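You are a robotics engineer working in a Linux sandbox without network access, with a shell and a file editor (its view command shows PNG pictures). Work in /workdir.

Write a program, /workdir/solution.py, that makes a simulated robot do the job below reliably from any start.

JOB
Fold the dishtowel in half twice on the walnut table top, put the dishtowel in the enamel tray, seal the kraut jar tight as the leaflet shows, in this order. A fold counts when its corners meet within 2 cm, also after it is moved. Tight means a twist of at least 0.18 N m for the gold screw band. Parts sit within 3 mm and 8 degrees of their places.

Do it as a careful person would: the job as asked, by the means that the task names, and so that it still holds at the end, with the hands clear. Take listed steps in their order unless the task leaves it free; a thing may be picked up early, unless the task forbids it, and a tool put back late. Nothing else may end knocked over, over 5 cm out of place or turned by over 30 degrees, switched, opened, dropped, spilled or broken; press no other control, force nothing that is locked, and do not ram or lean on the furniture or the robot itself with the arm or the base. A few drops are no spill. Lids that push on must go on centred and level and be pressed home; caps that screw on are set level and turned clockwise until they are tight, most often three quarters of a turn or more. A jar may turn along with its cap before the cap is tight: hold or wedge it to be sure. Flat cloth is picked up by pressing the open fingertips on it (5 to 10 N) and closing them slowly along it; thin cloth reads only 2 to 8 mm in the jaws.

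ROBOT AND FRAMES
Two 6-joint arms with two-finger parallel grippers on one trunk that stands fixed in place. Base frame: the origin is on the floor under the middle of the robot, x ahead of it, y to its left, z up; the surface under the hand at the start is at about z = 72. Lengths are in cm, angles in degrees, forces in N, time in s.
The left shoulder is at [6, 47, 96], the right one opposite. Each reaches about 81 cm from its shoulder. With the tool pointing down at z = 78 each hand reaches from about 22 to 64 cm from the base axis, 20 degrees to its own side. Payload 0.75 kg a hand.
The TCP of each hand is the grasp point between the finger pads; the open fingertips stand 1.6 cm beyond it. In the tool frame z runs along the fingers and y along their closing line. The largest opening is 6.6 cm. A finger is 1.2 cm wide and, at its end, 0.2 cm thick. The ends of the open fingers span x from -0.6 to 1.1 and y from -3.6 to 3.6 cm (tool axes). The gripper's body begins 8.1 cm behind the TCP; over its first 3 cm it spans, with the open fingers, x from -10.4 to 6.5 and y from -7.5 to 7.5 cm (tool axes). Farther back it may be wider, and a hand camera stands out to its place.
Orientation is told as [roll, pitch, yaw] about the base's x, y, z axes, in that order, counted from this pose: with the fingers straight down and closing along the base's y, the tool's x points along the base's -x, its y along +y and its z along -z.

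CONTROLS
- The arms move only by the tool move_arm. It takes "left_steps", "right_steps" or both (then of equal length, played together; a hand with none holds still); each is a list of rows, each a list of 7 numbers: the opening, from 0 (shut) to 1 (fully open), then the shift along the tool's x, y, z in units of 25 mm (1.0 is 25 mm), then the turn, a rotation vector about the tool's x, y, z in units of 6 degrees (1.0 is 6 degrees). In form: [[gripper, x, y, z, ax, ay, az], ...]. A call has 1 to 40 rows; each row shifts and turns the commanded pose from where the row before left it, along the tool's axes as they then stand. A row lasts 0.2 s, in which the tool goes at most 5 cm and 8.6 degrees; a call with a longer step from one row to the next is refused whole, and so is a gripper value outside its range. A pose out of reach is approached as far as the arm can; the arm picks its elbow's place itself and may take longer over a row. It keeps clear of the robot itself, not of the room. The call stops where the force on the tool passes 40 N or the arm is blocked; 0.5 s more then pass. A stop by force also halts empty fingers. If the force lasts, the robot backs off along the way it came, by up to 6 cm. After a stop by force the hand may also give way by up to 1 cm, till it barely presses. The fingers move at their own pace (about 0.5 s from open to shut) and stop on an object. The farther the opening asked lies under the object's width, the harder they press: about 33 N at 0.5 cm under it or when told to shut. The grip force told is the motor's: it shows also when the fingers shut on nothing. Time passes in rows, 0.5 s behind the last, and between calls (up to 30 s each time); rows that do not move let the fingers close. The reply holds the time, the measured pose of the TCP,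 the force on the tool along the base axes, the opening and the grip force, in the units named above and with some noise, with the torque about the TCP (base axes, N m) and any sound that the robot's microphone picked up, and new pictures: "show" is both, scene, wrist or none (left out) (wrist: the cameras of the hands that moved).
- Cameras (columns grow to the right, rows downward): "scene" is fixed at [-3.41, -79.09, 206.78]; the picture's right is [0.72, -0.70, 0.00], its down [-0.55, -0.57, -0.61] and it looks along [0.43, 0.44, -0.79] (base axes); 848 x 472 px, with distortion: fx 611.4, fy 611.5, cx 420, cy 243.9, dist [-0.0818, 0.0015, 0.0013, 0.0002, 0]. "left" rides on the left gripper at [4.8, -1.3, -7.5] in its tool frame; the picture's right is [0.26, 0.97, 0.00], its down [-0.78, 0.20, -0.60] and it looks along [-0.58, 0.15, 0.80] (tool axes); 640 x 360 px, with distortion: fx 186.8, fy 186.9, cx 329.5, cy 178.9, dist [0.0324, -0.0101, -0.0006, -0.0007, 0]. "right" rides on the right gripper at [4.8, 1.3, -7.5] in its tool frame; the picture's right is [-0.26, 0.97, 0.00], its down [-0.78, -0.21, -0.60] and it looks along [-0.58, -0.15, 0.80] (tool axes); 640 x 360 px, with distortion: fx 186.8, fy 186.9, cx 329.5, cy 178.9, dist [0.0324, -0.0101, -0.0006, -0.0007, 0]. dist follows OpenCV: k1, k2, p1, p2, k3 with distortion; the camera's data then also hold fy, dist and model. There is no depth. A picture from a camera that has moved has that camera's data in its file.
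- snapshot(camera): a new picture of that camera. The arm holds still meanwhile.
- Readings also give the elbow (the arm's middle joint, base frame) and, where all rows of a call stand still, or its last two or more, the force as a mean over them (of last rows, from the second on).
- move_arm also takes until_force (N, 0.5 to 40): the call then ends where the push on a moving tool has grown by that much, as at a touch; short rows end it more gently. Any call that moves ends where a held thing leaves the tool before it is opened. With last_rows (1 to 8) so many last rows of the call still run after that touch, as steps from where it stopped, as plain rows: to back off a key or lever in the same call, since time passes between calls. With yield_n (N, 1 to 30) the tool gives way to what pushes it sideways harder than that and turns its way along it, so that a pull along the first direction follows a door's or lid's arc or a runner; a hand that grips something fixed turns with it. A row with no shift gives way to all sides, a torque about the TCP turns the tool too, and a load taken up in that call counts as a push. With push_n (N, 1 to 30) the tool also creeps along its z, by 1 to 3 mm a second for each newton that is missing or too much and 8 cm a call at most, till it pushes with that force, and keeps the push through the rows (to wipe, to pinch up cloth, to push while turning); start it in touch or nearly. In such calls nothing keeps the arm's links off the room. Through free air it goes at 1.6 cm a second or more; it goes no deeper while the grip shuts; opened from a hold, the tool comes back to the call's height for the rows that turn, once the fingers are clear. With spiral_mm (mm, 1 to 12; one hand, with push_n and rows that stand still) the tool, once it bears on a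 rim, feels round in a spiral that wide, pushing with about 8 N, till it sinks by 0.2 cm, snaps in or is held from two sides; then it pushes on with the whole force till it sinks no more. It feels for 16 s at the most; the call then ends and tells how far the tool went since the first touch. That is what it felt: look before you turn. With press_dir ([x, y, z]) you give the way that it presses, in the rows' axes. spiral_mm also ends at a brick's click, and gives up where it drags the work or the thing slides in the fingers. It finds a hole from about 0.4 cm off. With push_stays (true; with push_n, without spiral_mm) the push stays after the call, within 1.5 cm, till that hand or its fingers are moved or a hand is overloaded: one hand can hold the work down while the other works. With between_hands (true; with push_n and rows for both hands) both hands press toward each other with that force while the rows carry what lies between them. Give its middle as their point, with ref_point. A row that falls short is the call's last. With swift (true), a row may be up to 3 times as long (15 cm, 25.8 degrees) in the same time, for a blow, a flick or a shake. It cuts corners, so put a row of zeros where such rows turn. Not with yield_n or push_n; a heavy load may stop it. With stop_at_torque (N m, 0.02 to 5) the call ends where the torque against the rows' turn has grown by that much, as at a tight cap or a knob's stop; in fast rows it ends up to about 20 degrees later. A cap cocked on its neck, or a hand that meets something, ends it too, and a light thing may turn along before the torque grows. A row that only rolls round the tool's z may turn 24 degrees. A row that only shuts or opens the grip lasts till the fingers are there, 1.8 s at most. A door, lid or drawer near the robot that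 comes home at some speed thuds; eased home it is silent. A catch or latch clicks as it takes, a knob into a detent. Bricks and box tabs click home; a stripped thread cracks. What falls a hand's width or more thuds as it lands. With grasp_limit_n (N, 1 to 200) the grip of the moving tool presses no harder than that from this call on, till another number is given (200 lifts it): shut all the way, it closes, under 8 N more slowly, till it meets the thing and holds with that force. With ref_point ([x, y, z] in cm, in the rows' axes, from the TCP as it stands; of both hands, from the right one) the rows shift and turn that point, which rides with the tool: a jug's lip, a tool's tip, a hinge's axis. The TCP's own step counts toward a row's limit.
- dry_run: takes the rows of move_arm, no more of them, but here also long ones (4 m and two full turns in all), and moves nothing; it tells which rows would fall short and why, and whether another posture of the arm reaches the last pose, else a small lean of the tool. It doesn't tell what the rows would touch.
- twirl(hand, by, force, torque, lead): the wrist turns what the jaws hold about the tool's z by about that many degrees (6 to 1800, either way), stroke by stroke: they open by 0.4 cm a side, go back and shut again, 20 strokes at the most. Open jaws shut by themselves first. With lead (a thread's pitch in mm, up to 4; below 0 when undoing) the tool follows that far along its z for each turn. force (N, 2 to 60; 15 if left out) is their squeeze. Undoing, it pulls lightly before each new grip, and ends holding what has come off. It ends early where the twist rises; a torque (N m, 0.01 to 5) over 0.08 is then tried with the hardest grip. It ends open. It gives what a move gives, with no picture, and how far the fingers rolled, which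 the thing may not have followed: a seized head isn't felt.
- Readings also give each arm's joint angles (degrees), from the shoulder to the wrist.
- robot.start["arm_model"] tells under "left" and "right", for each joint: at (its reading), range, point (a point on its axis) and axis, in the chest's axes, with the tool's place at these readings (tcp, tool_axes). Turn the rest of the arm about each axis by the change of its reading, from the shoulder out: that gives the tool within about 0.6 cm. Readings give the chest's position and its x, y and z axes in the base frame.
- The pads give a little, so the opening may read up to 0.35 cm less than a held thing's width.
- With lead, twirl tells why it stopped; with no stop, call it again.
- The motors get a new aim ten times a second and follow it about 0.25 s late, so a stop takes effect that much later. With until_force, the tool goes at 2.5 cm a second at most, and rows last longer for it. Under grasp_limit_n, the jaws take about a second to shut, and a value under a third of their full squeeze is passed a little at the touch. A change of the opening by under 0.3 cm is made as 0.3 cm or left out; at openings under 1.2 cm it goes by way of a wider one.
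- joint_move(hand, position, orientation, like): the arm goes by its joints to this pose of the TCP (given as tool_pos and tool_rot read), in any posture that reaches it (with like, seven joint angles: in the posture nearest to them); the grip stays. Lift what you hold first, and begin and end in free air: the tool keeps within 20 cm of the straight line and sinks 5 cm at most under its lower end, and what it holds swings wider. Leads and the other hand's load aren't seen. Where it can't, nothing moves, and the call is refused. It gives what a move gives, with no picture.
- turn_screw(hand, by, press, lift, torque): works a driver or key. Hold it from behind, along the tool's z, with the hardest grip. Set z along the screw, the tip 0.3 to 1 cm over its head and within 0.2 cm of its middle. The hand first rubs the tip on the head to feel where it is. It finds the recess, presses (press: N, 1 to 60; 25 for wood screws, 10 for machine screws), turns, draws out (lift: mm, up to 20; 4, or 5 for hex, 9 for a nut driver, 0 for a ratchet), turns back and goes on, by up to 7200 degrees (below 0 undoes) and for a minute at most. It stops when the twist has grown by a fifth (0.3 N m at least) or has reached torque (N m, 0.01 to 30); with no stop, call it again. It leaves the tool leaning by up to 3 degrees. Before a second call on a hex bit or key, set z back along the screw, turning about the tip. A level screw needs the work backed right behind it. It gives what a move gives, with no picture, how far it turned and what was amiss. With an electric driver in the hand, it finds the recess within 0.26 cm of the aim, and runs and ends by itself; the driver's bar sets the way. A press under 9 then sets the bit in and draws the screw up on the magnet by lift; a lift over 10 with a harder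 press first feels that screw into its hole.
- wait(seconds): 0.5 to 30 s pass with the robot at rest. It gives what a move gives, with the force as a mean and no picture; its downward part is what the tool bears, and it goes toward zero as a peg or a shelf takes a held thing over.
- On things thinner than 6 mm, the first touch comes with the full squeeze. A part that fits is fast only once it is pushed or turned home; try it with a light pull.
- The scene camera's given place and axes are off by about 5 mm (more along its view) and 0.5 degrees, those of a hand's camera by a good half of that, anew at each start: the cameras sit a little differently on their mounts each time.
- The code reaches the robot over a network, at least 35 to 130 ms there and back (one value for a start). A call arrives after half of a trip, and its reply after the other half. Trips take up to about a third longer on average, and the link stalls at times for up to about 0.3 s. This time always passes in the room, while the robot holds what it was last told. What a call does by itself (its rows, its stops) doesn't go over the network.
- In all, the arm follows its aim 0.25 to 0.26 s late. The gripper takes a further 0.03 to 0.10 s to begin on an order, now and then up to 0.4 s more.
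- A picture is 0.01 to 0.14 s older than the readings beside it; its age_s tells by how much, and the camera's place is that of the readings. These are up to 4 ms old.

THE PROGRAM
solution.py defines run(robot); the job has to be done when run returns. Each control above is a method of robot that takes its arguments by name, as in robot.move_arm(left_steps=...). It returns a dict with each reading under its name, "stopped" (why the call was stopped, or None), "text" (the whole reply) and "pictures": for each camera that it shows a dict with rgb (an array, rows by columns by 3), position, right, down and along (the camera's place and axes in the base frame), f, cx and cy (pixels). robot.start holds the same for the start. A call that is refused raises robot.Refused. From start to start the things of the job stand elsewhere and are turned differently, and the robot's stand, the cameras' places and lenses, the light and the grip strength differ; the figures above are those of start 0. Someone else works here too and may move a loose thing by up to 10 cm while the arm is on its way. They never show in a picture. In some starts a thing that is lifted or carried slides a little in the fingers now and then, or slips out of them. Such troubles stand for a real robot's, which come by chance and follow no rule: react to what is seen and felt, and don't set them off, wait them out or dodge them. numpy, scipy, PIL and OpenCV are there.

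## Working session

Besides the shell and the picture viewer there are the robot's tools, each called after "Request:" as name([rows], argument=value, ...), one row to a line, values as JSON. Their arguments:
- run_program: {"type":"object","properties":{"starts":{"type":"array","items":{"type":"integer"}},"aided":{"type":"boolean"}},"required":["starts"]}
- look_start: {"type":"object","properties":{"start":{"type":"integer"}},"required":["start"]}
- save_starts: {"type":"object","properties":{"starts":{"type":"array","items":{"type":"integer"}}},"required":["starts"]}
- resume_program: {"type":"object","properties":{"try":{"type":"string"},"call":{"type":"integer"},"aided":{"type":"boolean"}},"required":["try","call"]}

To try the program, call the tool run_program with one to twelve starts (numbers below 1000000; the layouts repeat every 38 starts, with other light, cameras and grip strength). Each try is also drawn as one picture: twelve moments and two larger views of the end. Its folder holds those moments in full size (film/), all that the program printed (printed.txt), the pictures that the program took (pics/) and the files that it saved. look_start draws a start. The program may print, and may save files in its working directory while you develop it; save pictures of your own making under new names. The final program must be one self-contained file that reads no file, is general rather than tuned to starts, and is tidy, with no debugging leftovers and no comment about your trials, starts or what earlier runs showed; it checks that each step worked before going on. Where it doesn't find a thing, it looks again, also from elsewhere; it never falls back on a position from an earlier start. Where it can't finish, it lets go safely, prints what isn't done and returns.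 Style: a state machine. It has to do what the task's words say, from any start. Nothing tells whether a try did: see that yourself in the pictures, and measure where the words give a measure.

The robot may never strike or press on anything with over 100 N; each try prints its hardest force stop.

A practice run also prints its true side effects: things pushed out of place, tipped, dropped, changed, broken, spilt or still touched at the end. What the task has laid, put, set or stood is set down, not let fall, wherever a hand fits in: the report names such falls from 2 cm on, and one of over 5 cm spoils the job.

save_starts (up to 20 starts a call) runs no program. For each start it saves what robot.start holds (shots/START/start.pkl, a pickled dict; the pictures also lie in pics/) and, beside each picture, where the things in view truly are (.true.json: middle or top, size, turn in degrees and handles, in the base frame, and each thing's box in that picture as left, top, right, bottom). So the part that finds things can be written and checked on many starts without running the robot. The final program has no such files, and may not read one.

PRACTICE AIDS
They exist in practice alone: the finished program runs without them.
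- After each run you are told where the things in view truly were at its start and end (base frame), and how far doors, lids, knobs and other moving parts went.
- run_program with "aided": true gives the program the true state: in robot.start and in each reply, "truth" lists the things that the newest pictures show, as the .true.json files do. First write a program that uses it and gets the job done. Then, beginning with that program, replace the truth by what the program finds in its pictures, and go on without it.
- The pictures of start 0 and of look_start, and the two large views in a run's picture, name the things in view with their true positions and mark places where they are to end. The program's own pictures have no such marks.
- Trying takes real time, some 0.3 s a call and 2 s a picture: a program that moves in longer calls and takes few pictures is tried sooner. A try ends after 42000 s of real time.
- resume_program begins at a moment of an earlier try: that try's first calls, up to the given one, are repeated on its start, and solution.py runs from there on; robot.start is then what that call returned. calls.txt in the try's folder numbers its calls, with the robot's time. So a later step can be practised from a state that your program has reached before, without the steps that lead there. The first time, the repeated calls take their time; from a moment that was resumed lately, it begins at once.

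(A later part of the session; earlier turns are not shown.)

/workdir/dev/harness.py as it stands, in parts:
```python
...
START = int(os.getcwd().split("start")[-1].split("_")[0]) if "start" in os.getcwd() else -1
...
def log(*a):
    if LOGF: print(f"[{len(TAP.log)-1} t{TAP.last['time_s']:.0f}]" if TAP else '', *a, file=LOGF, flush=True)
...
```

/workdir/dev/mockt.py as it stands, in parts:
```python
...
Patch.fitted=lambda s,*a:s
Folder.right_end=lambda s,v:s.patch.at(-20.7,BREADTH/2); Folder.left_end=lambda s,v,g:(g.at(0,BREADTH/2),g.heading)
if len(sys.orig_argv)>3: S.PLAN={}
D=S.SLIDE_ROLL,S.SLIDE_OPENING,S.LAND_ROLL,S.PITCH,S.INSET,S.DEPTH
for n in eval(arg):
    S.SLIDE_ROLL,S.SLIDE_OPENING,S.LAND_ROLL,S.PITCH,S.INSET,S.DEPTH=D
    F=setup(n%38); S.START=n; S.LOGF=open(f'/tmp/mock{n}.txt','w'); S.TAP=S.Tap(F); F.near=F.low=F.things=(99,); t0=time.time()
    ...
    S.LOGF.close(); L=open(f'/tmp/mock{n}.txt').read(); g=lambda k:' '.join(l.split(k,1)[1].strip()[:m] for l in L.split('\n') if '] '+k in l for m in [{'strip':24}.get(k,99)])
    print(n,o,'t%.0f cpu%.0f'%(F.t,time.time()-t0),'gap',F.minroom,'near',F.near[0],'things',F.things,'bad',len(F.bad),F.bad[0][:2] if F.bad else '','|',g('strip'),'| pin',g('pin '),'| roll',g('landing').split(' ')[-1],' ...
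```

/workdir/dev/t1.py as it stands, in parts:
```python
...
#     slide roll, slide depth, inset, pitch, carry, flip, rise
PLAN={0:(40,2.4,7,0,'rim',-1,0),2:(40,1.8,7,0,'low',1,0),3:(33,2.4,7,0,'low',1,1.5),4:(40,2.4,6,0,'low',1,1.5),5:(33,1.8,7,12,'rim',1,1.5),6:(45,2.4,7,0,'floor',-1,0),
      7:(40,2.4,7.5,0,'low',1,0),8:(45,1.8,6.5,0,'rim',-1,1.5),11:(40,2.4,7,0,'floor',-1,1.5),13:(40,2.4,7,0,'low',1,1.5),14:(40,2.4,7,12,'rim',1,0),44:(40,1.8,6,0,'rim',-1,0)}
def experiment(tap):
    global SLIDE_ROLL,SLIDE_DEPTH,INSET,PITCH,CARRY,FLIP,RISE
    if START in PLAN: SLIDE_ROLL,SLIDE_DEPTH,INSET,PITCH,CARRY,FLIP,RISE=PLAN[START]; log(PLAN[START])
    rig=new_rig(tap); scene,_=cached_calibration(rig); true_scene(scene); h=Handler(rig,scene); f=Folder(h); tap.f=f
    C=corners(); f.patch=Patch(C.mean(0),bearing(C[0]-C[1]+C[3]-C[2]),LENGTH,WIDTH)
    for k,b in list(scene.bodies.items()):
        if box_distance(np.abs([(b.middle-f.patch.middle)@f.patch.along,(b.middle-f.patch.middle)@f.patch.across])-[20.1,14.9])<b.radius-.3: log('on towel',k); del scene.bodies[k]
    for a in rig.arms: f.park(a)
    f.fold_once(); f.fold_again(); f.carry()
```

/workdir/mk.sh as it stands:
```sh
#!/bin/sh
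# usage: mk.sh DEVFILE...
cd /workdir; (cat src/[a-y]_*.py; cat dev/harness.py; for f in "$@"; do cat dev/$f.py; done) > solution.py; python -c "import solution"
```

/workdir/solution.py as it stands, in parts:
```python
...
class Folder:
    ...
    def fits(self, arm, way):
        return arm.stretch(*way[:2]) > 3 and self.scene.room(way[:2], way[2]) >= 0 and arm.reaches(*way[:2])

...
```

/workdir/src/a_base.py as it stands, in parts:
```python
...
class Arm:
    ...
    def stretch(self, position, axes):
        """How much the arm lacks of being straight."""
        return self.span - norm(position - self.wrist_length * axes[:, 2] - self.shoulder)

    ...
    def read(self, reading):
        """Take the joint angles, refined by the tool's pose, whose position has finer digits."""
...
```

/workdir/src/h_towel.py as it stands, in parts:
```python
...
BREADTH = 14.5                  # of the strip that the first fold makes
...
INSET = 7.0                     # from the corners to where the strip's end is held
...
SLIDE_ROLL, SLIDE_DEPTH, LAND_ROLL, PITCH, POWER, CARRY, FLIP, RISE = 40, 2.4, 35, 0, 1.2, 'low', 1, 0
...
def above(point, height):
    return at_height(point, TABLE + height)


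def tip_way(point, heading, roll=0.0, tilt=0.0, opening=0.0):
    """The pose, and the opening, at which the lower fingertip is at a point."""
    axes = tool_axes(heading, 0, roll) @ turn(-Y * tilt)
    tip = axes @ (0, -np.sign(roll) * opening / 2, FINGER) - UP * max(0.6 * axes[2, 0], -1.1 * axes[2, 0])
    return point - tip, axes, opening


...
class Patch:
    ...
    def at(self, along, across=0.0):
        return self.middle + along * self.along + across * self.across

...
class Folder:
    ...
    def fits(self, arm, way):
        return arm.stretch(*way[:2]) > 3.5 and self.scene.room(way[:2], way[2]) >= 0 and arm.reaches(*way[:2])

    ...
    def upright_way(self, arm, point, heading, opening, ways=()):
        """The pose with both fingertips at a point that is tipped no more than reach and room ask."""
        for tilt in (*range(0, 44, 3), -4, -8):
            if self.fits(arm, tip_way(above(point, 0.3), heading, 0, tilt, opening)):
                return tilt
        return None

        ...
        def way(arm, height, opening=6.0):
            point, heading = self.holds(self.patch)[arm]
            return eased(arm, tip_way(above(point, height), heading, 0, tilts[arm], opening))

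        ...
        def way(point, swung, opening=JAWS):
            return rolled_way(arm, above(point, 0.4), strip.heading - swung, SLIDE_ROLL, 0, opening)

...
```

```bash
cd /workdir; python3 - <<'E'
import re
f='dev/mockt.py'; s=open(f).read()
s=s.replace("D=S.SLIDE_ROLL,S.SLIDE_OPENING,S.LAND_ROLL,S.PITCH,S.INSET,S.DEPTH","D={k:getattr(S,k) for k in S.KEYS}").replace("    S.SLIDE_ROLL,S.SLIDE_OPENING,S.LAND_ROLL,S.PITCH,S.INSET,S.DEPTH=D","    vars(S).update(D)")
s=s.replace("Folder.right_end=lambda s,v:s.patch.at(-20.7,BREADTH/2); ","").replace("g('on towel')","g('on towel'),g('tray')")
open(f,'w').write(s)
f='dev/t1.py'; s=open(f).read()
s=re.sub(r"    global SLIDE_ROLL.*\n    if START in PLAN.*\n","    if START in PLAN: globals().update(zip(KEYS,PLAN[START])); log(PLAN[START])\n",s)
s=s.replace("def experiment","KEYS='SLIDE_ROLL SLIDE_DEPTH INSET PITCH CARRY FLIP RISE'.split()\ndef experiment")
open(f,'w').write(s)
E
./mk.sh t1; cd dev; OMP_NUM_THREADS=1 timeout 550 python3 mockt.py "[0,2,3,4,5,6,7,8,11,13,14,44]" 2>&1 | cut -c1-200 | tail -40
```

```text
0 there is no way to lay the packet in the tray t84 cpu3 gap (2.7, 19) near 21.5 things (2.3, 20, 'r') bad 0  | [38.5  -5.78  0.  ] 90 2 | pin 0 38 | roll 32 | shove   
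2 ok t129 cpu4 gap (2.7, 19) near 20.1 things (-0.2, 24, 'r') bad 0  | [35.5  -9.05  0.  ] 90 3 | pin 0 38 | roll 35 | shove [4.25 1.7  0.  ] 17.697631026398597 [0, 0]  
3 ok t125 cpu4 gap (2.7, 19) near 22.5 things (0.6, 52, 'r') bad 0  | [34.    4.23  0.  ] 90 3 | pin 0 38 | roll 14 | shove [18.07  6.8   0.  ] -5.302368973601418 [0, 24]  
4 ok t129 cpu5 gap (2.7, 19) near 22.8 things (0.4, 54, 'r') bad 0  | [34.   -1.77  0.  ] 90 3 | pin 0 38 | roll 32 | shove [16.78  8.52  0.  ] 1.6976310263985823 [0, 6]  
5 there is no way to lay the packet in the tray t87 cpu4 gap (2.7, 19) near 22.8 things (1.5, 22, 'r') bad 0  | [34.   -1.88  0.  ] 90 3 | pin 0 38 | roll 35 | shove   
6 ok t140 cpu4 gap (2.7, 19) near 20.1 things (-0.3, 24, 'r') bad 0  | [35.5  -5.62  0.  ] 90 4 | pin 0 38 | roll 35 | shove [0.07 6.   0.  ] 0.0 [0, 0]  [0.98 0.19 0.  ] 32
7 there is no room for the packet beside the tr t90 cpu4 gap (2.7, 19) near 23.7 things (0.5, 22, 'r') bad 0  | [32.5  -2.48  0.  ] 90 1 | pin 0 38 | roll 32 | shove   
8 ok t127 cpu4 gap (2.7, 19) near 22.8 things (0.7, 50, 'r') bad 0  | [ 34.   -10.67   0.  ] 9 | pin 0 38 | roll 35 | shove   [-0.99 -0.12 -0.  ] 5
11 ok t125 cpu4 gap (2.7, 19) near 22.9 things (0.5, 50, 'r') bad 0  | [34.   -9.78  0.  ] 90 4 | pin 0 38 | roll 35 | shove   [0.9  0.44 0.  ] 15
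13 ok t135 cpu4 gap (2.7, 19) near 20.6 things (-0.1, 24, 'r') bad 0  | [31.   -4.78  0.  ] 98 2 | pin 2 30 | roll 32 | shove [18.14  1.56  0.  ] -17.302368973601418 [0, 0]  
14 ok t122 cpu4 gap (2.7, 19) near 21.2 things (0.7, 22, 'r') bad 0  | [35.5 -2.2  0. ] 90 2.97 | pin 0 38 | roll 35 | shove   [ 0.89 -0.45  0.  ] 25
44 ok t141 cpu4 gap (2.7, 19) near 20.1 things (-0.1, 24, 'r') bad 0  | [35.5  -5.62  0.  ] 90 4 | pin 0 38 | roll 35 | shove [0.07 6.   0.  ] 0.0 [0, 0]  [0.98 0.19 0.  ] 32
```

```bash
cd /workdir; python3 - <<'E'
f='src/h_towel.py'; s=open(f).read()
s=s.replace("return arm.stretch(*way[:2]) > 3.5 and self.scene","return arm.stretch(*way[:2]) > 3 and self.scene")
s=s.replace("""            if self.fits(arm, tip_way(above(point, 0.3), heading, 0, tilt, opening)):
""","""            way = tip_way(above(point, 0.3), heading, 0, tilt, opening)
            if arm.stretch(*way[:2]) > 3.6 and self.fits(arm, way):
""")
open(f,'w').write(s)
f='dev/t1.py'; s=open(f).read()
s=s.replace("7:(40,2.4,7.5,0,'low',1,0)","7:(40,2.4,7.5,0,'floor',-1,0)").replace("6:(45,2.4,7,0,'floor',-1,0)","6:(45,2.4,7,0,'low',1,0)")
open(f,'w').write(s)
E
./mk.sh t1; cd dev; OMP_NUM_THREADS=1 timeout 550 python3 mockt.py "[0,5,6,7,8,11,14]" 2>&1 | cut -c1-200 | tail -40
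```

```text
0 ok t123 cpu4 gap (2.7, 19) near 21.5 things (0.5, 52, 'r') bad 0  | [38.5  -5.78  0.  ] 90 2 | pin 0 38 | roll 32 | shove   [ 0.91 -0.41  0.  ] 5
5 ok t124 cpu4 gap (2.7, 19) near 22.8 things (0.9, 50, 'r') bad 0  | [34.   -1.88  0.  ] 90 3 | pin 0 38 | roll 35 | shove   [ 1.   -0.07  0.  ] 25
6 ok t131 cpu4 gap (2.7, 19) near 20.1 things (-0.3, 24, 'r') bad 0  | [35.5  -5.62  0.  ] 90 4 | pin 0 38 | roll 35 | shove [0.64 6.16 0.  ] 11.697631026398582 [0, 0]  
7 ok t134 cpu4 gap (2.7, 19) near 23.7 things (0.5, 22, 'r') bad 0  | [32.5  -2.48  0.  ] 90 1 | pin 0 38 | roll 32 | shove   [ 0.89 -0.45  0.  ] 32
8 ok t128 cpu4 gap (2.7, 19) near 22.8 things (1.0, 50, 'r') bad 0  | [ 34.   -10.67   0.  ] 9 | pin 0 38 | roll 35 | shove   [0.99 0.12 0.  ] 25
11 ok t126 cpu4 gap (2.7, 19) near 22.9 things (0.6, 24, 'r') bad 0  | [34.   -9.78  0.  ] 90 4 | pin 0 38 | roll 35 | shove   [0.9  0.44 0.  ] 32
14 ok t122 cpu4 gap (2.7, 19) near 21.2 things (0.7, 22, 'r') bad 0  | [35.5 -2.2  0. ] 90 2.97 | pin 0 38 | roll 35 | shove   [ 0.89 -0.45  0.  ] 32
```

Request:
run_program(starts=[0,2,3,4,5,6,7,8,11,13,14,44], aided=true)

```text
start 0: the program ran to its end; ended at 139 s after 58 calls; force stops 0; side effects: none; picture: runs/031_start0/film.png
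truly, at the start (base frame, cm): dishtowel middle [50.9, -5.1, 72.1], its own corners [[35.7, 15.8, 72.1], [35.7, -24.4, 72.1], [65.5, -25.4, 72.1], [65.4, 14.9, 72.1]], 100% lying open; walnut table top top [64.0, -3.0, 72.0], turned -90.0 degrees; enamel tray top [62.4, -41.7, 72.4], turned -114.0 degrees; kraut jar middle [67.7, 20.4, 77.7], turned 87.0 degrees; stoneware pickle weight middle [48.4, 36.5, 73.0], turned -60.0 degrees; orange jar gasket middle [68.4, 36.6, 74.4], turned -96.0 degrees; white airlock lid middle [50.7, 22.9, 73.0], turned -70.0 degrees; black rubber bung middle [50.1, 29.0, 72.9], turned 98.0 degrees; clear airlock chamber middle [40.1, 34.4, 74.5], turned 155.0 degrees; green airlock bell middle [57.9, 23.4, 73.5], turned -62.0 degrees; gold screw band middle [53.5, 51.2, 72.9], turned 62.0 degrees; red airlock cap middle [41.9, 31.6, 72.8], turned -80.0 degrees
truly, at the end (base frame, cm): dishtowel middle [61.9, -41.1, 72.8], its own corners [[54.1, -28.9, 72.5], [57.1, -32.5, 72.5], [59.0, -32.6, 72.5], [54.7, -33.5, 75.4]], 30% lying open; walnut table top top [64.0, -3.0, 72.0], turned -90.0 degrees; enamel tray top [62.4, -41.7, 72.4], turned -114.0 degrees; kraut jar middle [67.7, 20.4, 77.7], turned 87.0 degrees; stoneware pickle weight middle [48.4, 36.5, 73.0], turned -60.0 degrees; orange jar gasket middle [68.4, 36.6, 74.4], turned -96.0 degrees; white airlock lid middle [50.7, 22.9, 73.0], turned -70.0 degrees; black rubber bung middle [50.1, 29.0, 72.9], turned 98.0 degrees; clear airlock chamber middle [40.1, 34.4, 74.5], turned 155.0 degrees; green airlock bell middle [57.9, 23.4, 73.5], turned -62.0 degrees; gold screw band middle [53.5, 51.2, 72.9], turned 62.0 degrees; red airlock cap middle [41.9, 31.6, 72.8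], turned -80.0 degrees; enamel tray middle [62.4, -41.7, 73.2], turned -114.0 degrees; airlock parts board middle [62.5, 37.3, 73.5], turned -96.0 degrees

start 2: the program ran to its end; ended at 147 s after 61 calls; force stops 0; side effects: none; picture: runs/031_start2/film.png
truly, at the start (base frame, cm): dishtowel middle [43.9, -9.4, 72.1], its own corners [[29.8, 12.3, 72.1], [27.8, -27.9, 72.1], [57.4, -30.4, 72.1], [59.4, 9.8, 72.1]], 100% lying open; walnut table top top [59.0, -8.0, 72.0], turned -90.0 degrees; enamel tray top [50.6, -46.4, 72.4], turned -73.0 degrees; kraut jar middle [61.9, 19.6, 77.7], turned -152.0 degrees; stoneware pickle weight middle [36.6, 20.6, 73.0], turned -141.0 degrees; orange jar gasket middle [62.1, 35.1, 74.4], turned -114.0 degrees; white airlock lid middle [34.6, 28.0, 73.0], turned 180.0 degrees; black rubber bung middle [44.6, 16.0, 72.9], turned -178.0 degrees; clear airlock chamber middle [61.9, 41.9, 74.5], turned 108.0 degrees; green airlock bell middle [39.9, 37.5, 73.5], turned 55.0 degrees; gold screw band middle [45.7, 24.5, 72.9], turned -113.0 degrees; red airlock cap middle [29.9, 17.8, 72.8], turned -28.0 degrees; airlock parts board middle [56.7, 37.5, 73.5], turned -114.0 degrees
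truly, at the end (base frame, cm): dishtowel middle [49.0, -47.9, 72.8], its own corners [[40.1, -38.7, 72.6], [40.8, -40.2, 72.8], [40.8, -40.3, 73.0], [40.5, -39.9, 72.5]], 27% lying open; walnut table top top [59.0, -8.0, 72.0], turned -90.0 degrees; enamel tray top [50.6, -46.5, 72.4], turned -73.0 degrees; kraut jar middle [61.9, 19.6, 77.7], turned -152.0 degrees; stoneware pickle weight middle [36.6, 20.6, 73.0], turned -141.0 degrees; orange jar gasket middle [62.1, 35.1, 74.4], turned -114.0 degrees; white airlock lid middle [34.6, 28.0, 73.0], turned 180.0 degrees; black rubber bung middle [44.6, 16.0, 72.9], turned -178.0 degrees; clear airlock chamber middle [61.9, 41.9, 74.5], turned 108.0 degrees; green airlock bell middle [39.9, 37.5, 73.5], turned 55.0 degrees; gold screw band middle [45.7, 24.5, 72.9], turned -113.0 degrees; red airlock cap middle [29.9, 17.8, 72.8], turned -28.0 degrees; enamel tray middle [50.6, -46.5, 73.2], turned -73.0 degrees; airlock parts board middle [56.7, 37.5, 73.5], turned -114.0 degrees

start 3: the program ran to its end; ended at 142 s after 60 calls; force stops 0; side effects: none; picture: runs/031_start3/film.png
truly, at the start (base frame, cm): dishtowel middle [45.9, -0.1, 72.1], its own corners [[30.7, 20.8, 72.1], [30.7, -19.4, 72.1], [60.5, -20.4, 72.1], [60.4, 19.9, 72.1]], 100% lying open; walnut table top top [59.0, 2.0, 72.0], turned -90.0 degrees; enamel tray top [50.7, -34.0, 72.4], turned -96.0 degrees; kraut jar middle [51.0, 30.5, 77.7], turned 166.0 degrees; stoneware pickle weight middle [61.9, 26.5, 73.0], turned 3.0 degrees; orange jar gasket middle [57.7, 45.5, 74.4], turned -96.0 degrees; white airlock lid middle [37.8, 30.6, 73.0], turned 128.0 degrees; black rubber bung middle [65.6, 43.7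, 72.9], turned 84.0 degrees; clear airlock chamber middle [51.9, 51.9, 74.5], turned 129.0 degrees; green airlock bell middle [69.7, 31.0, 73.5], turned -70.0 degrees; gold screw band middle [33.9, 46.8, 72.9], turned -153.0 degrees; red airlock cap middle [29.0, 31.0, 72.8], turned -39.0 degrees; airlock parts board middle [51.7, 46.2, 73.5], turned -96.0 degrees; enamel tray middle [50.7, -34.0, 73.2], turned -96.0 degrees
truly, at the end (base frame, cm): dishtowel middle [47.2, -34.3, 73.1], its own corners [[41.8, -22.6, 72.7], [47.4, -29.2, 72.7], [41.2, -28.1, 72.8], [42.1, -23.5, 72.5]], 26% lying open; walnut table top top [59.0, 2.0, 72.0], turned -90.0 degrees; enamel tray top [50.7, -34.0, 72.4], turned -96.0 degrees; kraut jar middle [51.0, 30.5, 77.7], turned 166.0 degrees; stoneware pickle weight middle [61.9, 26.5, 73.0], turned 3.0 degrees; orange jar gasket middle [57.7, 45.5, 74.4], turned -96.0 degrees; white airlock lid middle [37.8, 30.6, 73.0], turned 128.0 degrees; black rubber bung middle [65.6, 43.7, 72.9], turned 84.0 degrees; clear airlock chamber middle [51.9, 51.9, 74.5], turned 129.0 degrees; green airlock bell middle [69.7, 31.0, 73.5], turned -70.0 degrees; gold screw band middle [33.9, 46.8, 72.9], turned -153.0 degrees; red airlock cap middle [29.0, 31.0, 72.8], turned -39.0 degrees; enamel tray middle [50.7, -34.0, 73.2], turned -96.0 degrees; airlock parts board middle [51.7, 46.2, 73.5], turned -96.0 degrees

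start 4: the program ran to its end; ended at 145 s after 58 calls; force stops 0; side effects: none; picture: runs/031_start4/film.png
truly, at the start (base frame, cm): dishtowel middle [45.9, -0.1, 72.1], its own corners [[30.7, 20.8, 72.1], [30.7, -19.4, 72.1], [60.5, -20.4, 72.1], [60.4, 19.9, 72.1]], 100% lying open; walnut table top top [59.0, 2.0, 72.0], turned -90.0 degrees; enamel tray top [53.2, -38.2, 72.4], turned -89.0 degrees; kraut jar middle [56.6, 25.5, 77.7], turned -81.0 degrees; stoneware pickle weight middle [52.5, 33.8, 73.0], turned -3.0 degrees; orange jar gasket middle [54.8, 43.5, 74.4], turned -103.0 degrees; white airlock lid middle [45.5, 31.3, 73.0], turned -146.0 degrees; black rubber bung middle [62.1, 48.4, 72.9], turned -80.0 degrees; clear airlock chamber middle [25.9, 31.7, 74.5], turned 35.0 degrees; green airlock bell middle [66.7, 26.1, 73.5], turned 24.0 degrees; gold screw band middle [35.3, 25.6, 72.9], turned -27.0 degrees; red airlock cap middle [34.6, 40.8, 72.8], turned 49.0 degrees; airlock parts board middle [49.0, 44.8, 73.5], turned -103.0 degrees
truly, at the end (base frame, cm): dishtowel middle [50.1, -38.9, 72.9], its own corners [[42.8, -28.6, 72.6], [43.4, -29.7, 72.9], [42.7, -30.4, 73.0], [43.2, -29.8, 72.5]], 27% lying open; walnut table top top [59.0, 2.0, 72.0], turned -90.0 degrees; enamel tray top [53.2, -38.2, 72.4], turned -89.0 degrees; kraut jar middle [56.6, 25.5, 77.7], turned -81.0 degrees; stoneware pickle weight middle [52.5, 33.8, 73.0], turned -3.0 degrees; orange jar gasket middle [54.8, 43.5, 74.4], turned -103.0 degrees; white airlock lid middle [45.5, 31.3, 73.0], turned -146.0 degrees; black rubber bung middle [62.1, 48.4, 72.9], turned -80.0 degrees; clear airlock chamber middle [25.9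, 31.7, 74.5], turned 35.0 degrees; green airlock bell middle [66.7, 26.1, 73.5], turned 24.0 degrees; gold screw band middle [35.3, 25.6, 72.9], turned -27.0 degrees; red airlock cap middle [34.6, 40.8, 72.8], turned 49.0 degrees; enamel tray middle [53.2, -38.2, 73.2], turned -89.0 degrees; airlock parts board middle [49.0, 44.8, 73.5], turned -103.0 degrees; kraut jar leaflet middle [78.2, -3.0, 85.3], turned -98.0 degrees

start 5: the program ran to its end; ended at 140 s after 57 calls; force stops 0; side effects: none; picture: runs/031_start5/film.png
truly, at the start (base frame, cm): dishtowel middle [44.2, -0.2, 72.1], its own corners [[28.0, 20.0, 72.1], [29.8, -20.1, 72.1], [59.5, -19.8, 72.1], [57.7, 20.4, 72.1]], 100% lying open; walnut table top top [59.0, 2.0, 72.0], turned -90.0 degrees; kraut jar middle [52.9, 33.0, 77.7], turned -90.0 degrees; stoneware pickle weight middle [45.3, 54.7, 73.0], turned -55.0 degrees; orange jar gasket middle [56.5, 43.0, 74.4], turned -90.0 degrees; white airlock lid middle [66.5, 47.4, 73.0], turned -114.0 degrees; black rubber bung middle [51.9, 49.0, 72.9], turned -23.0 degrees; clear airlock chamber middle [37.5, 26.7, 74.5], turned 41.0 degrees; green airlock bell middle [72.1, 30.7, 73.5], turned 37.0 degrees; gold screw band middle [28.6, 36.0, 72.9], turned 167.0 degrees; red airlock cap middle [40.9, 24.5, 72.8], turned 122.0 degrees; airlock parts board middle [50.5, 43.0, 73.5], turned -90.0 degrees; kraut jar leaflet middle [75.6, -0.2, 85.3], turned -83.0 degrees
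truly, at the end (base frame, cm): dishtowel middle [55.4, -38.1, 72.8], its own corners [[44.9, -44.6, 72.7], [45.4, -43.9, 72.9], [45.6, -44.4, 73.0], [45.9, -44.0, 72.5]], 27% lying open; walnut table top top [59.0, 2.0, 72.0], turned -90.0 degrees; enamel tray top [56.0, -38.0, 72.4], turned -95.0 degrees; kraut jar middle [52.9, 33.0, 77.7], turned -90.0 degrees; stoneware pickle weight middle [45.3, 54.7, 73.0], turned -55.0 degrees; orange jar gasket middle [56.5, 43.0, 74.4], turned -90.0 degrees; white airlock lid middle [66.5, 47.4, 73.0], turned -114.0 degrees; black rubber bung middle [51.9, 49.0, 72.9], turned -23.0 degrees; clear airlock chamber middle [37.5, 26.7, 74.5], turned 41.0 degrees; green airlock bell middle [72.1, 30.7, 73.5], turned 37.0 degrees; gold screw band middle [28.6, 36.0, 72.9], turned 167.0 degrees; red airlock cap middle [40.9, 24.5, 72.8], turned 122.0 degrees; enamel tray middle [56.0, -38.0, 73.2], turned -95.0 degrees; airlock parts board middle [50.5, 43.0, 73.5], turned -90.0 degrees

start 6: the program ran to its end; ended at 147 s after 59 calls; force stops 0; side effects: none; picture: runs/031_start6/film.png
truly, at the start (base frame, cm): dishtowel middle [46.9, -5.9, 72.1], its own corners [[30.7, 14.3, 72.1], [32.5, -25.8, 72.1], [62.2, -25.6, 72.1], [60.4, 14.6, 72.1]], 100% lying open; walnut table top top [59.0, -3.0, 72.0], turned -90.0 degrees; enamel tray top [43.9, -43.5, 72.4], turned -79.0 degrees; kraut jar middle [60.3, 21.4, 77.7], turned -77.0 degrees; stoneware pickle weight middle [38.5, 21.3, 73.0], turned -180.0 degrees; orange jar gasket middle [56.0, 38.3, 74.4], turned -87.0 degrees; white airlock lid middle [49.0, 20.5, 73.0], turned -34.0 degrees; black rubber bung middle [44.9, 28.9,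 72.9], turned 150.0 degrees; clear airlock chamber middle [33.4, 28.0, 74.5], turned -162.0 degrees; green airlock bell middle [51.1, 46.0, 73.5], turned 124.0 degrees; gold screw band middle [31.7, 35.8, 72.9], turned 151.0 degrees; red airlock cap middle [64.4, 34.2, 72.8], turned 137.0 degrees; airlock parts board middle [50.0, 38.0, 73.5], turned -87.0 degrees
truly, at the end (base frame, cm): dishtowel middle [43.2, -44.8, 72.9], its own corners [[37.1, -34.5, 74.4], [43.1, -39.9, 72.7], [33.4, -38.1, 72.5], [37.0, -35.2, 72.6]], 29% lying open; walnut table top top [59.0, -3.0, 72.0], turned -90.0 degrees; enamel tray top [44.0, -43.8, 72.4], turned -78.0 degrees; kraut jar middle [60.3, 21.4, 77.7], turned -77.0 degrees; stoneware pickle weight middle [38.5, 21.3, 73.0], turned -180.0 degrees; orange jar gasket middle [56.0, 38.3, 74.4], turned -87.0 degrees; white airlock lid middle [49.0, 20.5, 73.0], turned -34.0 degrees; clear airlock chamber middle [33.4, 28.0, 74.5], turned -162.0 degrees; green airlock bell middle [51.1, 46.0, 73.5], turned 124.0 degrees; gold screw band middle [31.7, 35.8, 72.9], turned 151.0 degrees; red airlock cap middle [64.4, 34.2, 72.8], turned 137.0 degrees; enamel tray middle [44.0, -43.8, 73.2], turned -78.0 degrees; airlock parts board middle [50.0, 38.0, 73.5], turned -87.0 degrees

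start 7: the program ran to its end; ended at 175 s after 63 calls; force stops 1, the hardest at 57 N; side effects: none; picture: runs/031_start7/film.png
truly, at the start (base frame, cm): dishtowel middle [43.4, 0.2, 72.1], its own corners [[28.6, 21.4, 72.1], [27.9, -18.8, 72.1], [57.6, -20.4, 72.1], [58.2, 19.9, 72.1]], 100% lying open; walnut table top top [59.0, 2.0, 72.0], turned -90.0 degrees; enamel tray top [50.2, -39.2, 72.4], turned -117.0 degrees; kraut jar middle [49.4, 30.0, 77.7], turned -2.0 degrees; stoneware pickle weight middle [69.2, 40.2, 73.0], turned -7.0 degrees; orange jar gasket middle [56.4, 45.1, 74.4], turned -78.0 degrees; white airlock lid middle [38.8, 27.2, 73.0], turned -108.0 degrees; black rubber bung middle [53.3, 35.7, 73.1], turned 38.0 degrees; clear airlock chamber middle [31.0, 42.7, 74.5], turned 58.0 degrees; green airlock bell middle [27.3, 33.3, 73.5], turned 139.0 degrees; gold screw band middle [28.1, 26.1, 72.9], turned -152.0 degrees; red airlock cap middle [67.7, 29.9, 72.8], turned 64.0 degrees; airlock parts board middle [50.5, 43.9, 73.5], turned -78.0 degrees; enamel tray middle [50.2, -39.2, 73.2], turned -117.0 degrees
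truly, at the end (base frame, cm): dishtowel middle [47.5, -38.6, 74.0], its own corners [[35.0, -29.9, 75.8], [39.3, -40.3, 72.5], [45.7, -39.7, 72.5], [43.2, -30.4, 72.5]], 32% lying open; walnut table top top [59.0, 2.0, 72.0], turned -90.0 degrees; enamel tray top [50.6, -39.3, 72.4], turned -116.0 degrees; kraut jar middle [49.4, 30.0, 77.7], turned -2.0 degrees; stoneware pickle weight middle [69.2, 40.2, 73.0], turned -7.0 degrees; orange jar gasket middle [56.4, 45.1, 74.4], turned -78.0 degrees; white airlock lid middle [38.8, 27.2, 73.0], turned -108.0 degrees; clear airlock chamber middle [31.0, 42.7, 74.5], turned 58.0 degrees; green airlock bell middle [27.3, 33.3, 73.5], turned 139.0 degrees; gold screw band middle [28.1, 26.1, 72.9], turned -152.0 degrees; red airlock cap middle [67.7, 29.9, 72.8], turned 64.0 degrees; enamel tray middle [50.6, -39.3, 73.2], turned -116.0 degrees; airlock parts board middle [50.5, 43.9, 73.5], turned -78.0 degrees

start 8: the program ran to its end; ended at 160 s after 64 calls; force stops 1, the hardest at 56 N; side effects: none; picture: runs/031_start8/film.png
truly, at the start (base frame, cm): dishtowel middle [49.3, -11.0, 72.1], its own corners [[34.2, 10.0, 72.1], [34.0, -30.2, 72.1], [63.7, -31.4, 72.1], [63.9, 8.9, 72.1]], 100% lying open; walnut table top top [59.0, -8.0, 72.0], turned -90.0 degrees; enamel tray top [54.5, -47.2, 72.4], turned -83.0 degrees; kraut jar middle [61.6, 20.3, 77.7], turned -163.0 degrees; stoneware pickle weight middle [46.2, 12.3, 73.0], turned 179.0 degrees; orange jar gasket middle [55.8, 32.6, 74.4], turned -105.0 degrees; white airlock lid middle [42.7, 21.4, 73.0], turned 8.0 degrees; black rubber bung middle [63.4, 37.8, 72.9], turned -95.0 degrees; clear airlock chamber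 middle [50.7, 22.5, 74.5], turned -55.0 degrees; green airlock bell middle [37.1, 28.3, 73.5], turned 4.0 degrees; gold screw band middle [31.1, 16.8, 72.9], turned 168.0 degrees; red airlock cap middle [28.7, 33.8, 72.8], turned 116.0 degrees; airlock parts board middle [50.0, 34.1, 73.5], turned -105.0 degrees
truly, at the end (base frame, cm): dishtowel middle [54.0, -47.4, 72.9], its own corners [[42.1, -46.2, 72.5], [45.7, -39.0, 72.8], [43.7, -39.9, 72.5], [44.3, -41.8, 72.7]], 30% lying open; walnut table top top [59.0, -8.0, 72.0], turned -90.0 degrees; enamel tray top [54.5, -47.2, 72.4], turned -83.0 degrees; kraut jar middle [61.6, 20.3, 77.7], turned -163.0 degrees; stoneware pickle weight middle [46.2, 12.3, 73.0], turned 179.0 degrees; white airlock lid middle [42.7, 21.4, 73.0], turned 8.0 degrees; clear airlock chamber middle [50.7, 22.5, 74.5], turned -55.0 degrees; green airlock bell middle [37.1, 28.3, 73.5], turned 4.0 degrees; gold screw band middle [31.1, 16.8, 72.9], turned 168.0 degrees; red airlock cap middle [28.7, 33.8, 72.8], turned 116.0 degrees; enamel tray middle [54.5, -47.2, 73.2], turned -83.0 degrees; airlock parts board middle [50.0, 34.1, 73.5], turned -105.0 degrees

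start 11: the program ran to its end; ended at 138 s after 57 calls; force stops 0; side effects: none; picture: runs/031_start11/film.png
truly, at the start (base frame, cm): dishtowel middle [40.9, -5.1, 72.1], its own corners [[25.7, 15.8, 72.1], [25.7, -24.4, 72.1], [55.5, -25.4, 72.1], [55.4, 14.9, 72.1]], 100% lying open; walnut table top top [54.0, -3.0, 72.0], turned -90.0 degrees; enamel tray top [53.4, -42.0, 72.4], turned -64.0 degrees; kraut jar middle [50.2, 23.0, 77.7], turned -82.0 degrees; stoneware pickle weight middle [34.5, 34.6, 73.0], turned -134.0 degrees; orange jar gasket middle [59.2, 39.2, 74.4], turned -124.0 degrees; white airlock lid middle [30.5, 24.7, 73.0], turned 24.0 degrees; black rubber bung middle [32.7, 16.5, 72.9], turned 171.0 degrees; clear airlock chamber middle [44.3, 17.7, 73.6], turned 1.0 degrees; green airlock bell middle [60.6, 24.2, 73.5], turned -45.0 degrees; gold screw band middle [36.4, 43.7, 72.9], turned 162.0 degrees; red airlock cap middle [37.3, 21.2, 72.8], turned 2.0 degrees; kraut jar leaflet middle [74.2, -0.6, 85.3], turned -94.0 degrees; airlock parts board middle [54.3, 42.5, 73.5], turned -124.0 degrees
truly, at the end (base frame, cm): dishtowel middle [54.3, -42.5, 73.1], its own corners [[41.4, -42.3, 72.5], [43.6, -39.5, 72.6], [44.4, -38.9, 72.5], [42.4, -43.5, 72.7]], 28% lying open; walnut table top top [54.0, -3.0, 72.0], turned -90.0 degrees; enamel tray top [53.4, -42.0, 72.4], turned -64.0 degrees; kraut jar middle [50.2, 23.0, 77.7], turned -82.0 degrees; stoneware pickle weight middle [34.5, 34.6, 73.0], turned -134.0 degrees; orange jar gasket middle [59.2, 39.2, 74.4], turned -124.0 degrees; white airlock lid middle [30.5, 24.7, 73.0], turned 24.0 degrees; black rubber bung middle [32.7,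 16.4, 73.0], turned 171.0 degrees; clear airlock chamber middle [44.3, 17.7, 73.6], turned 1.0 degrees; green airlock bell middle [60.6, 24.2, 73.5], turned -45.0 degrees; gold screw band middle [36.4, 43.7, 72.9], turned 162.0 degrees; red airlock cap middle [37.3, 21.2, 72.8], turned 2.0 degrees; enamel tray middle [53.4, -42.0, 73.2], turned -64.0 degrees; airlock parts board middle [54.3, 42.5, 73.5], turned -124.0 degrees

start 13: the program ran to its end; ended at 152 s after 59 calls; force stops 0; side effects: none; picture: runs/031_start13/film.png
truly, at the start (base frame, cm): dishtowel middle [41.0, -5.1, 72.1], its own corners [[25.7, 15.8, 72.1], [25.8, -24.4, 72.1], [55.5, -25.4, 72.1], [55.4, 14.9, 72.1]], 100% lying open; walnut table top top [54.0, -3.0, 72.0], turned -90.0 degrees; kraut jar middle [50.3, 21.0, 77.7], turned -96.0 degrees; stoneware pickle weight middle [53.9, 29.7, 73.0], turned -98.0 degrees; orange jar gasket middle [62.3, 44.4, 74.4], turned -69.0 degrees; white airlock lid middle [38.5, 21.5, 73.0], turned -90.0 degrees; black rubber bung middle [42.5, 16.4, 72.9], turned 11.0 degrees; clear airlock chamber middle [36.3, 45.3, 74.5], turned -61.0 degrees; green airlock bell middle [23.6, 38.3, 73.5], turned -63.0 degrees; gold screw band middle [28.8, 21.1, 72.9], turned -162.0 degrees; red airlock cap middle [37.4, 34.6, 72.8], turned -117.0 degrees; airlock parts board middle [56.7, 42.3, 73.5], turned -69.0 degrees
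truly, at the end (base frame, cm): dishtowel middle [44.1, -44.5, 72.9], its own corners [[40.7, -32.5, 74.2], [41.7, -35.5, 72.9], [37.8, -35.1, 72.5], [40.7, -33.1, 72.5]], 28% lying open; walnut table top top [54.0, -3.0, 72.0], turned -90.0 degrees; enamel tray top [46.4, -44.3, 72.4], turned -101.0 degrees; kraut jar middle [50.3, 21.0, 77.7], turned -96.0 degrees; stoneware pickle weight middle [53.9, 29.7, 73.0], turned -98.0 degrees; orange jar gasket middle [62.3, 44.4, 74.4], turned -69.0 degrees; white airlock lid middle [38.5, 21.5, 73.0], turned -90.0 degrees; black rubber bung middle [42.5, 16.4, 72.9], turned 11.0 degrees; clear airlock chamber middle [36.3, 45.3, 74.5], turned -61.0 degrees; green airlock bell middle [23.6, 38.3, 73.5], turned -63.0 degrees; gold screw band middle [28.8, 21.1, 72.9], turned -162.0 degrees; red airlock cap middle [37.4, 34.6, 72.8], turned -117.0 degrees; enamel tray middle [46.4, -44.3, 73.2], turned -101.0 degrees; airlock parts board middle [56.7, 42.3, 73.5], turned -69.0 degrees

start 14: the program ran to its end; ended at 142 s after 60 calls; force stops 0; side effects: none; picture: runs/031_start14/film.png
truly, at the start (base frame, cm): dishtowel middle [47.4, -1.5, 72.1], its own corners [[32.1, 19.4, 72.1], [32.1, -20.8, 72.1], [61.8, -21.8, 72.1], [61.8, 18.4, 72.1]], 100% lying open; walnut table top top [59.0, 2.0, 72.0], turned -90.0 degrees; enamel tray top [54.0, -38.2, 72.4], turned -117.0 degrees; kraut jar middle [50.1, 29.1, 77.7], turned -71.0 degrees; stoneware pickle weight middle [67.7, 33.8, 73.0], turned -110.0 degrees; orange jar gasket middle [56.5, 43.0, 74.4], turned -90.0 degrees; white airlock lid middle [60.8, 32.5, 73.0], turned 98.0 degrees; black rubber bung middle [62.9,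 40.4, 72.9], turned -159.0 degrees; clear airlock chamber middle [26.3, 29.6, 74.5], turned 118.0 degrees; green airlock bell middle [36.7, 33.7, 73.5], turned 156.0 degrees; gold screw band middle [55.5, 55.7, 72.9], turned -122.0 degrees; red airlock cap middle [37.7, 24.5, 72.8], turned -49.0 degrees; airlock parts board middle [50.5, 43.0, 73.5], turned -90.0 degrees
truly, at the end (base frame, cm): dishtowel middle [55.1, -38.1, 73.0], its own corners [[42.4, -37.6, 72.7], [48.7, -37.5, 72.7], [44.7, -41.1, 72.5], [43.1, -37.1, 72.5]], 30% lying open; walnut table top top [59.0, 2.0, 72.0], turned -90.0 degrees; enamel tray top [54.1, -38.3, 72.4], turned -117.0 degrees; kraut jar middle [50.1, 29.1, 77.7], turned -71.0 degrees; stoneware pickle weight middle [67.7, 33.8, 73.0], turned -110.0 degrees; orange jar gasket middle [56.5, 43.0, 74.4], turned -90.0 degrees; white airlock lid middle [60.8, 32.5, 73.0], turned 98.0 degrees; black rubber bung middle [62.9, 40.4, 72.9], turned -159.0 degrees; clear airlock chamber middle [26.3, 29.6, 74.5], turned 118.0 degrees; green airlock bell middle [36.7, 33.7, 73.5], turned 156.0 degrees; gold screw band middle [55.5, 55.7, 72.9], turned -122.0 degrees; red airlock cap middle [37.7, 24.5, 72.8], turned -49.0 degrees; enamel tray middle [54.1, -38.3, 73.2], turned -117.0 degrees; airlock parts board middle [50.5, 43.0, 73.5], turned -90.0 degrees

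start 44: the program ran to its end; ended at 159 s after 62 calls; force stops 0; side effects: none; picture: runs/031_start44/film.png
truly, at the start (base frame, cm): dishtowel middle [46.9, -5.9, 72.1], its own corners [[30.7, 14.3, 72.1], [32.5, -25.8, 72.1], [62.2, -25.5, 72.1], [60.4, 14.7, 72.1]], 100% lying open; walnut table top top [59.0, -3.0, 72.0], turned -90.0 degrees; enamel tray top [43.9, -43.5, 72.4], turned -79.0 degrees; kraut jar middle [60.2, 21.4, 77.7], turned -77.0 degrees; stoneware pickle weight middle [38.5, 21.4, 73.0], turned -180.0 degrees; orange jar gasket middle [55.9, 38.3, 74.4], turned -87.0 degrees; white airlock lid middle [48.9, 20.6, 73.0], turned -34.0 degrees; black rubber bung middle [44.9, 28.9, 72.9], turned 150.0 degrees; clear airlock chamber middle [33.4, 28.0, 74.5], turned -161.0 degrees; green airlock bell middle [51.1, 46.1, 73.5], turned 124.0 degrees; gold screw band middle [31.7, 35.8, 72.9], turned 151.0 degrees; red airlock cap middle [64.4, 34.2, 72.8], turned 137.0 degrees; airlock parts board middle [49.9, 38.0, 73.5], turned -87.0 degrees
truly, at the end (base frame, cm): dishtowel middle [44.8, -43.2, 73.0], its own corners [[32.8, -38.3, 72.6], [33.9, -40.1, 72.7], [34.5, -39.8, 72.5], [33.4, -40.0, 73.0]], 27% lying open; walnut table top top [59.0, -3.0, 72.0], turned -90.0 degrees; enamel tray top [44.1, -43.5, 72.4], turned -79.0 degrees; kraut jar middle [60.2, 21.4, 77.7], turned -77.0 degrees; stoneware pickle weight middle [38.5, 21.4, 73.0], turned -180.0 degrees; orange jar gasket middle [55.9, 38.3, 74.4], turned -87.0 degrees; white airlock lid middle [48.9, 20.6, 73.0], turned -34.0 degrees; black rubber bung middle [44.9, 28.9, 72.9], turned 150.0 degrees; clear airlock chamber middle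 [33.4, 28.0, 74.5], turned -161.0 degrees; green airlock bell middle [51.1, 46.1, 73.5], turned 124.0 degrees; gold screw band middle [31.7, 35.8, 72.9], turned 151.0 degrees; red airlock cap middle [64.4, 34.2, 72.8], turned 137.0 degrees; enamel tray middle [44.1, -43.5, 73.2], turned -79.0 degrees; airlock parts board middle [49.9, 38.0, 73.5], turned -87.0 degrees
```

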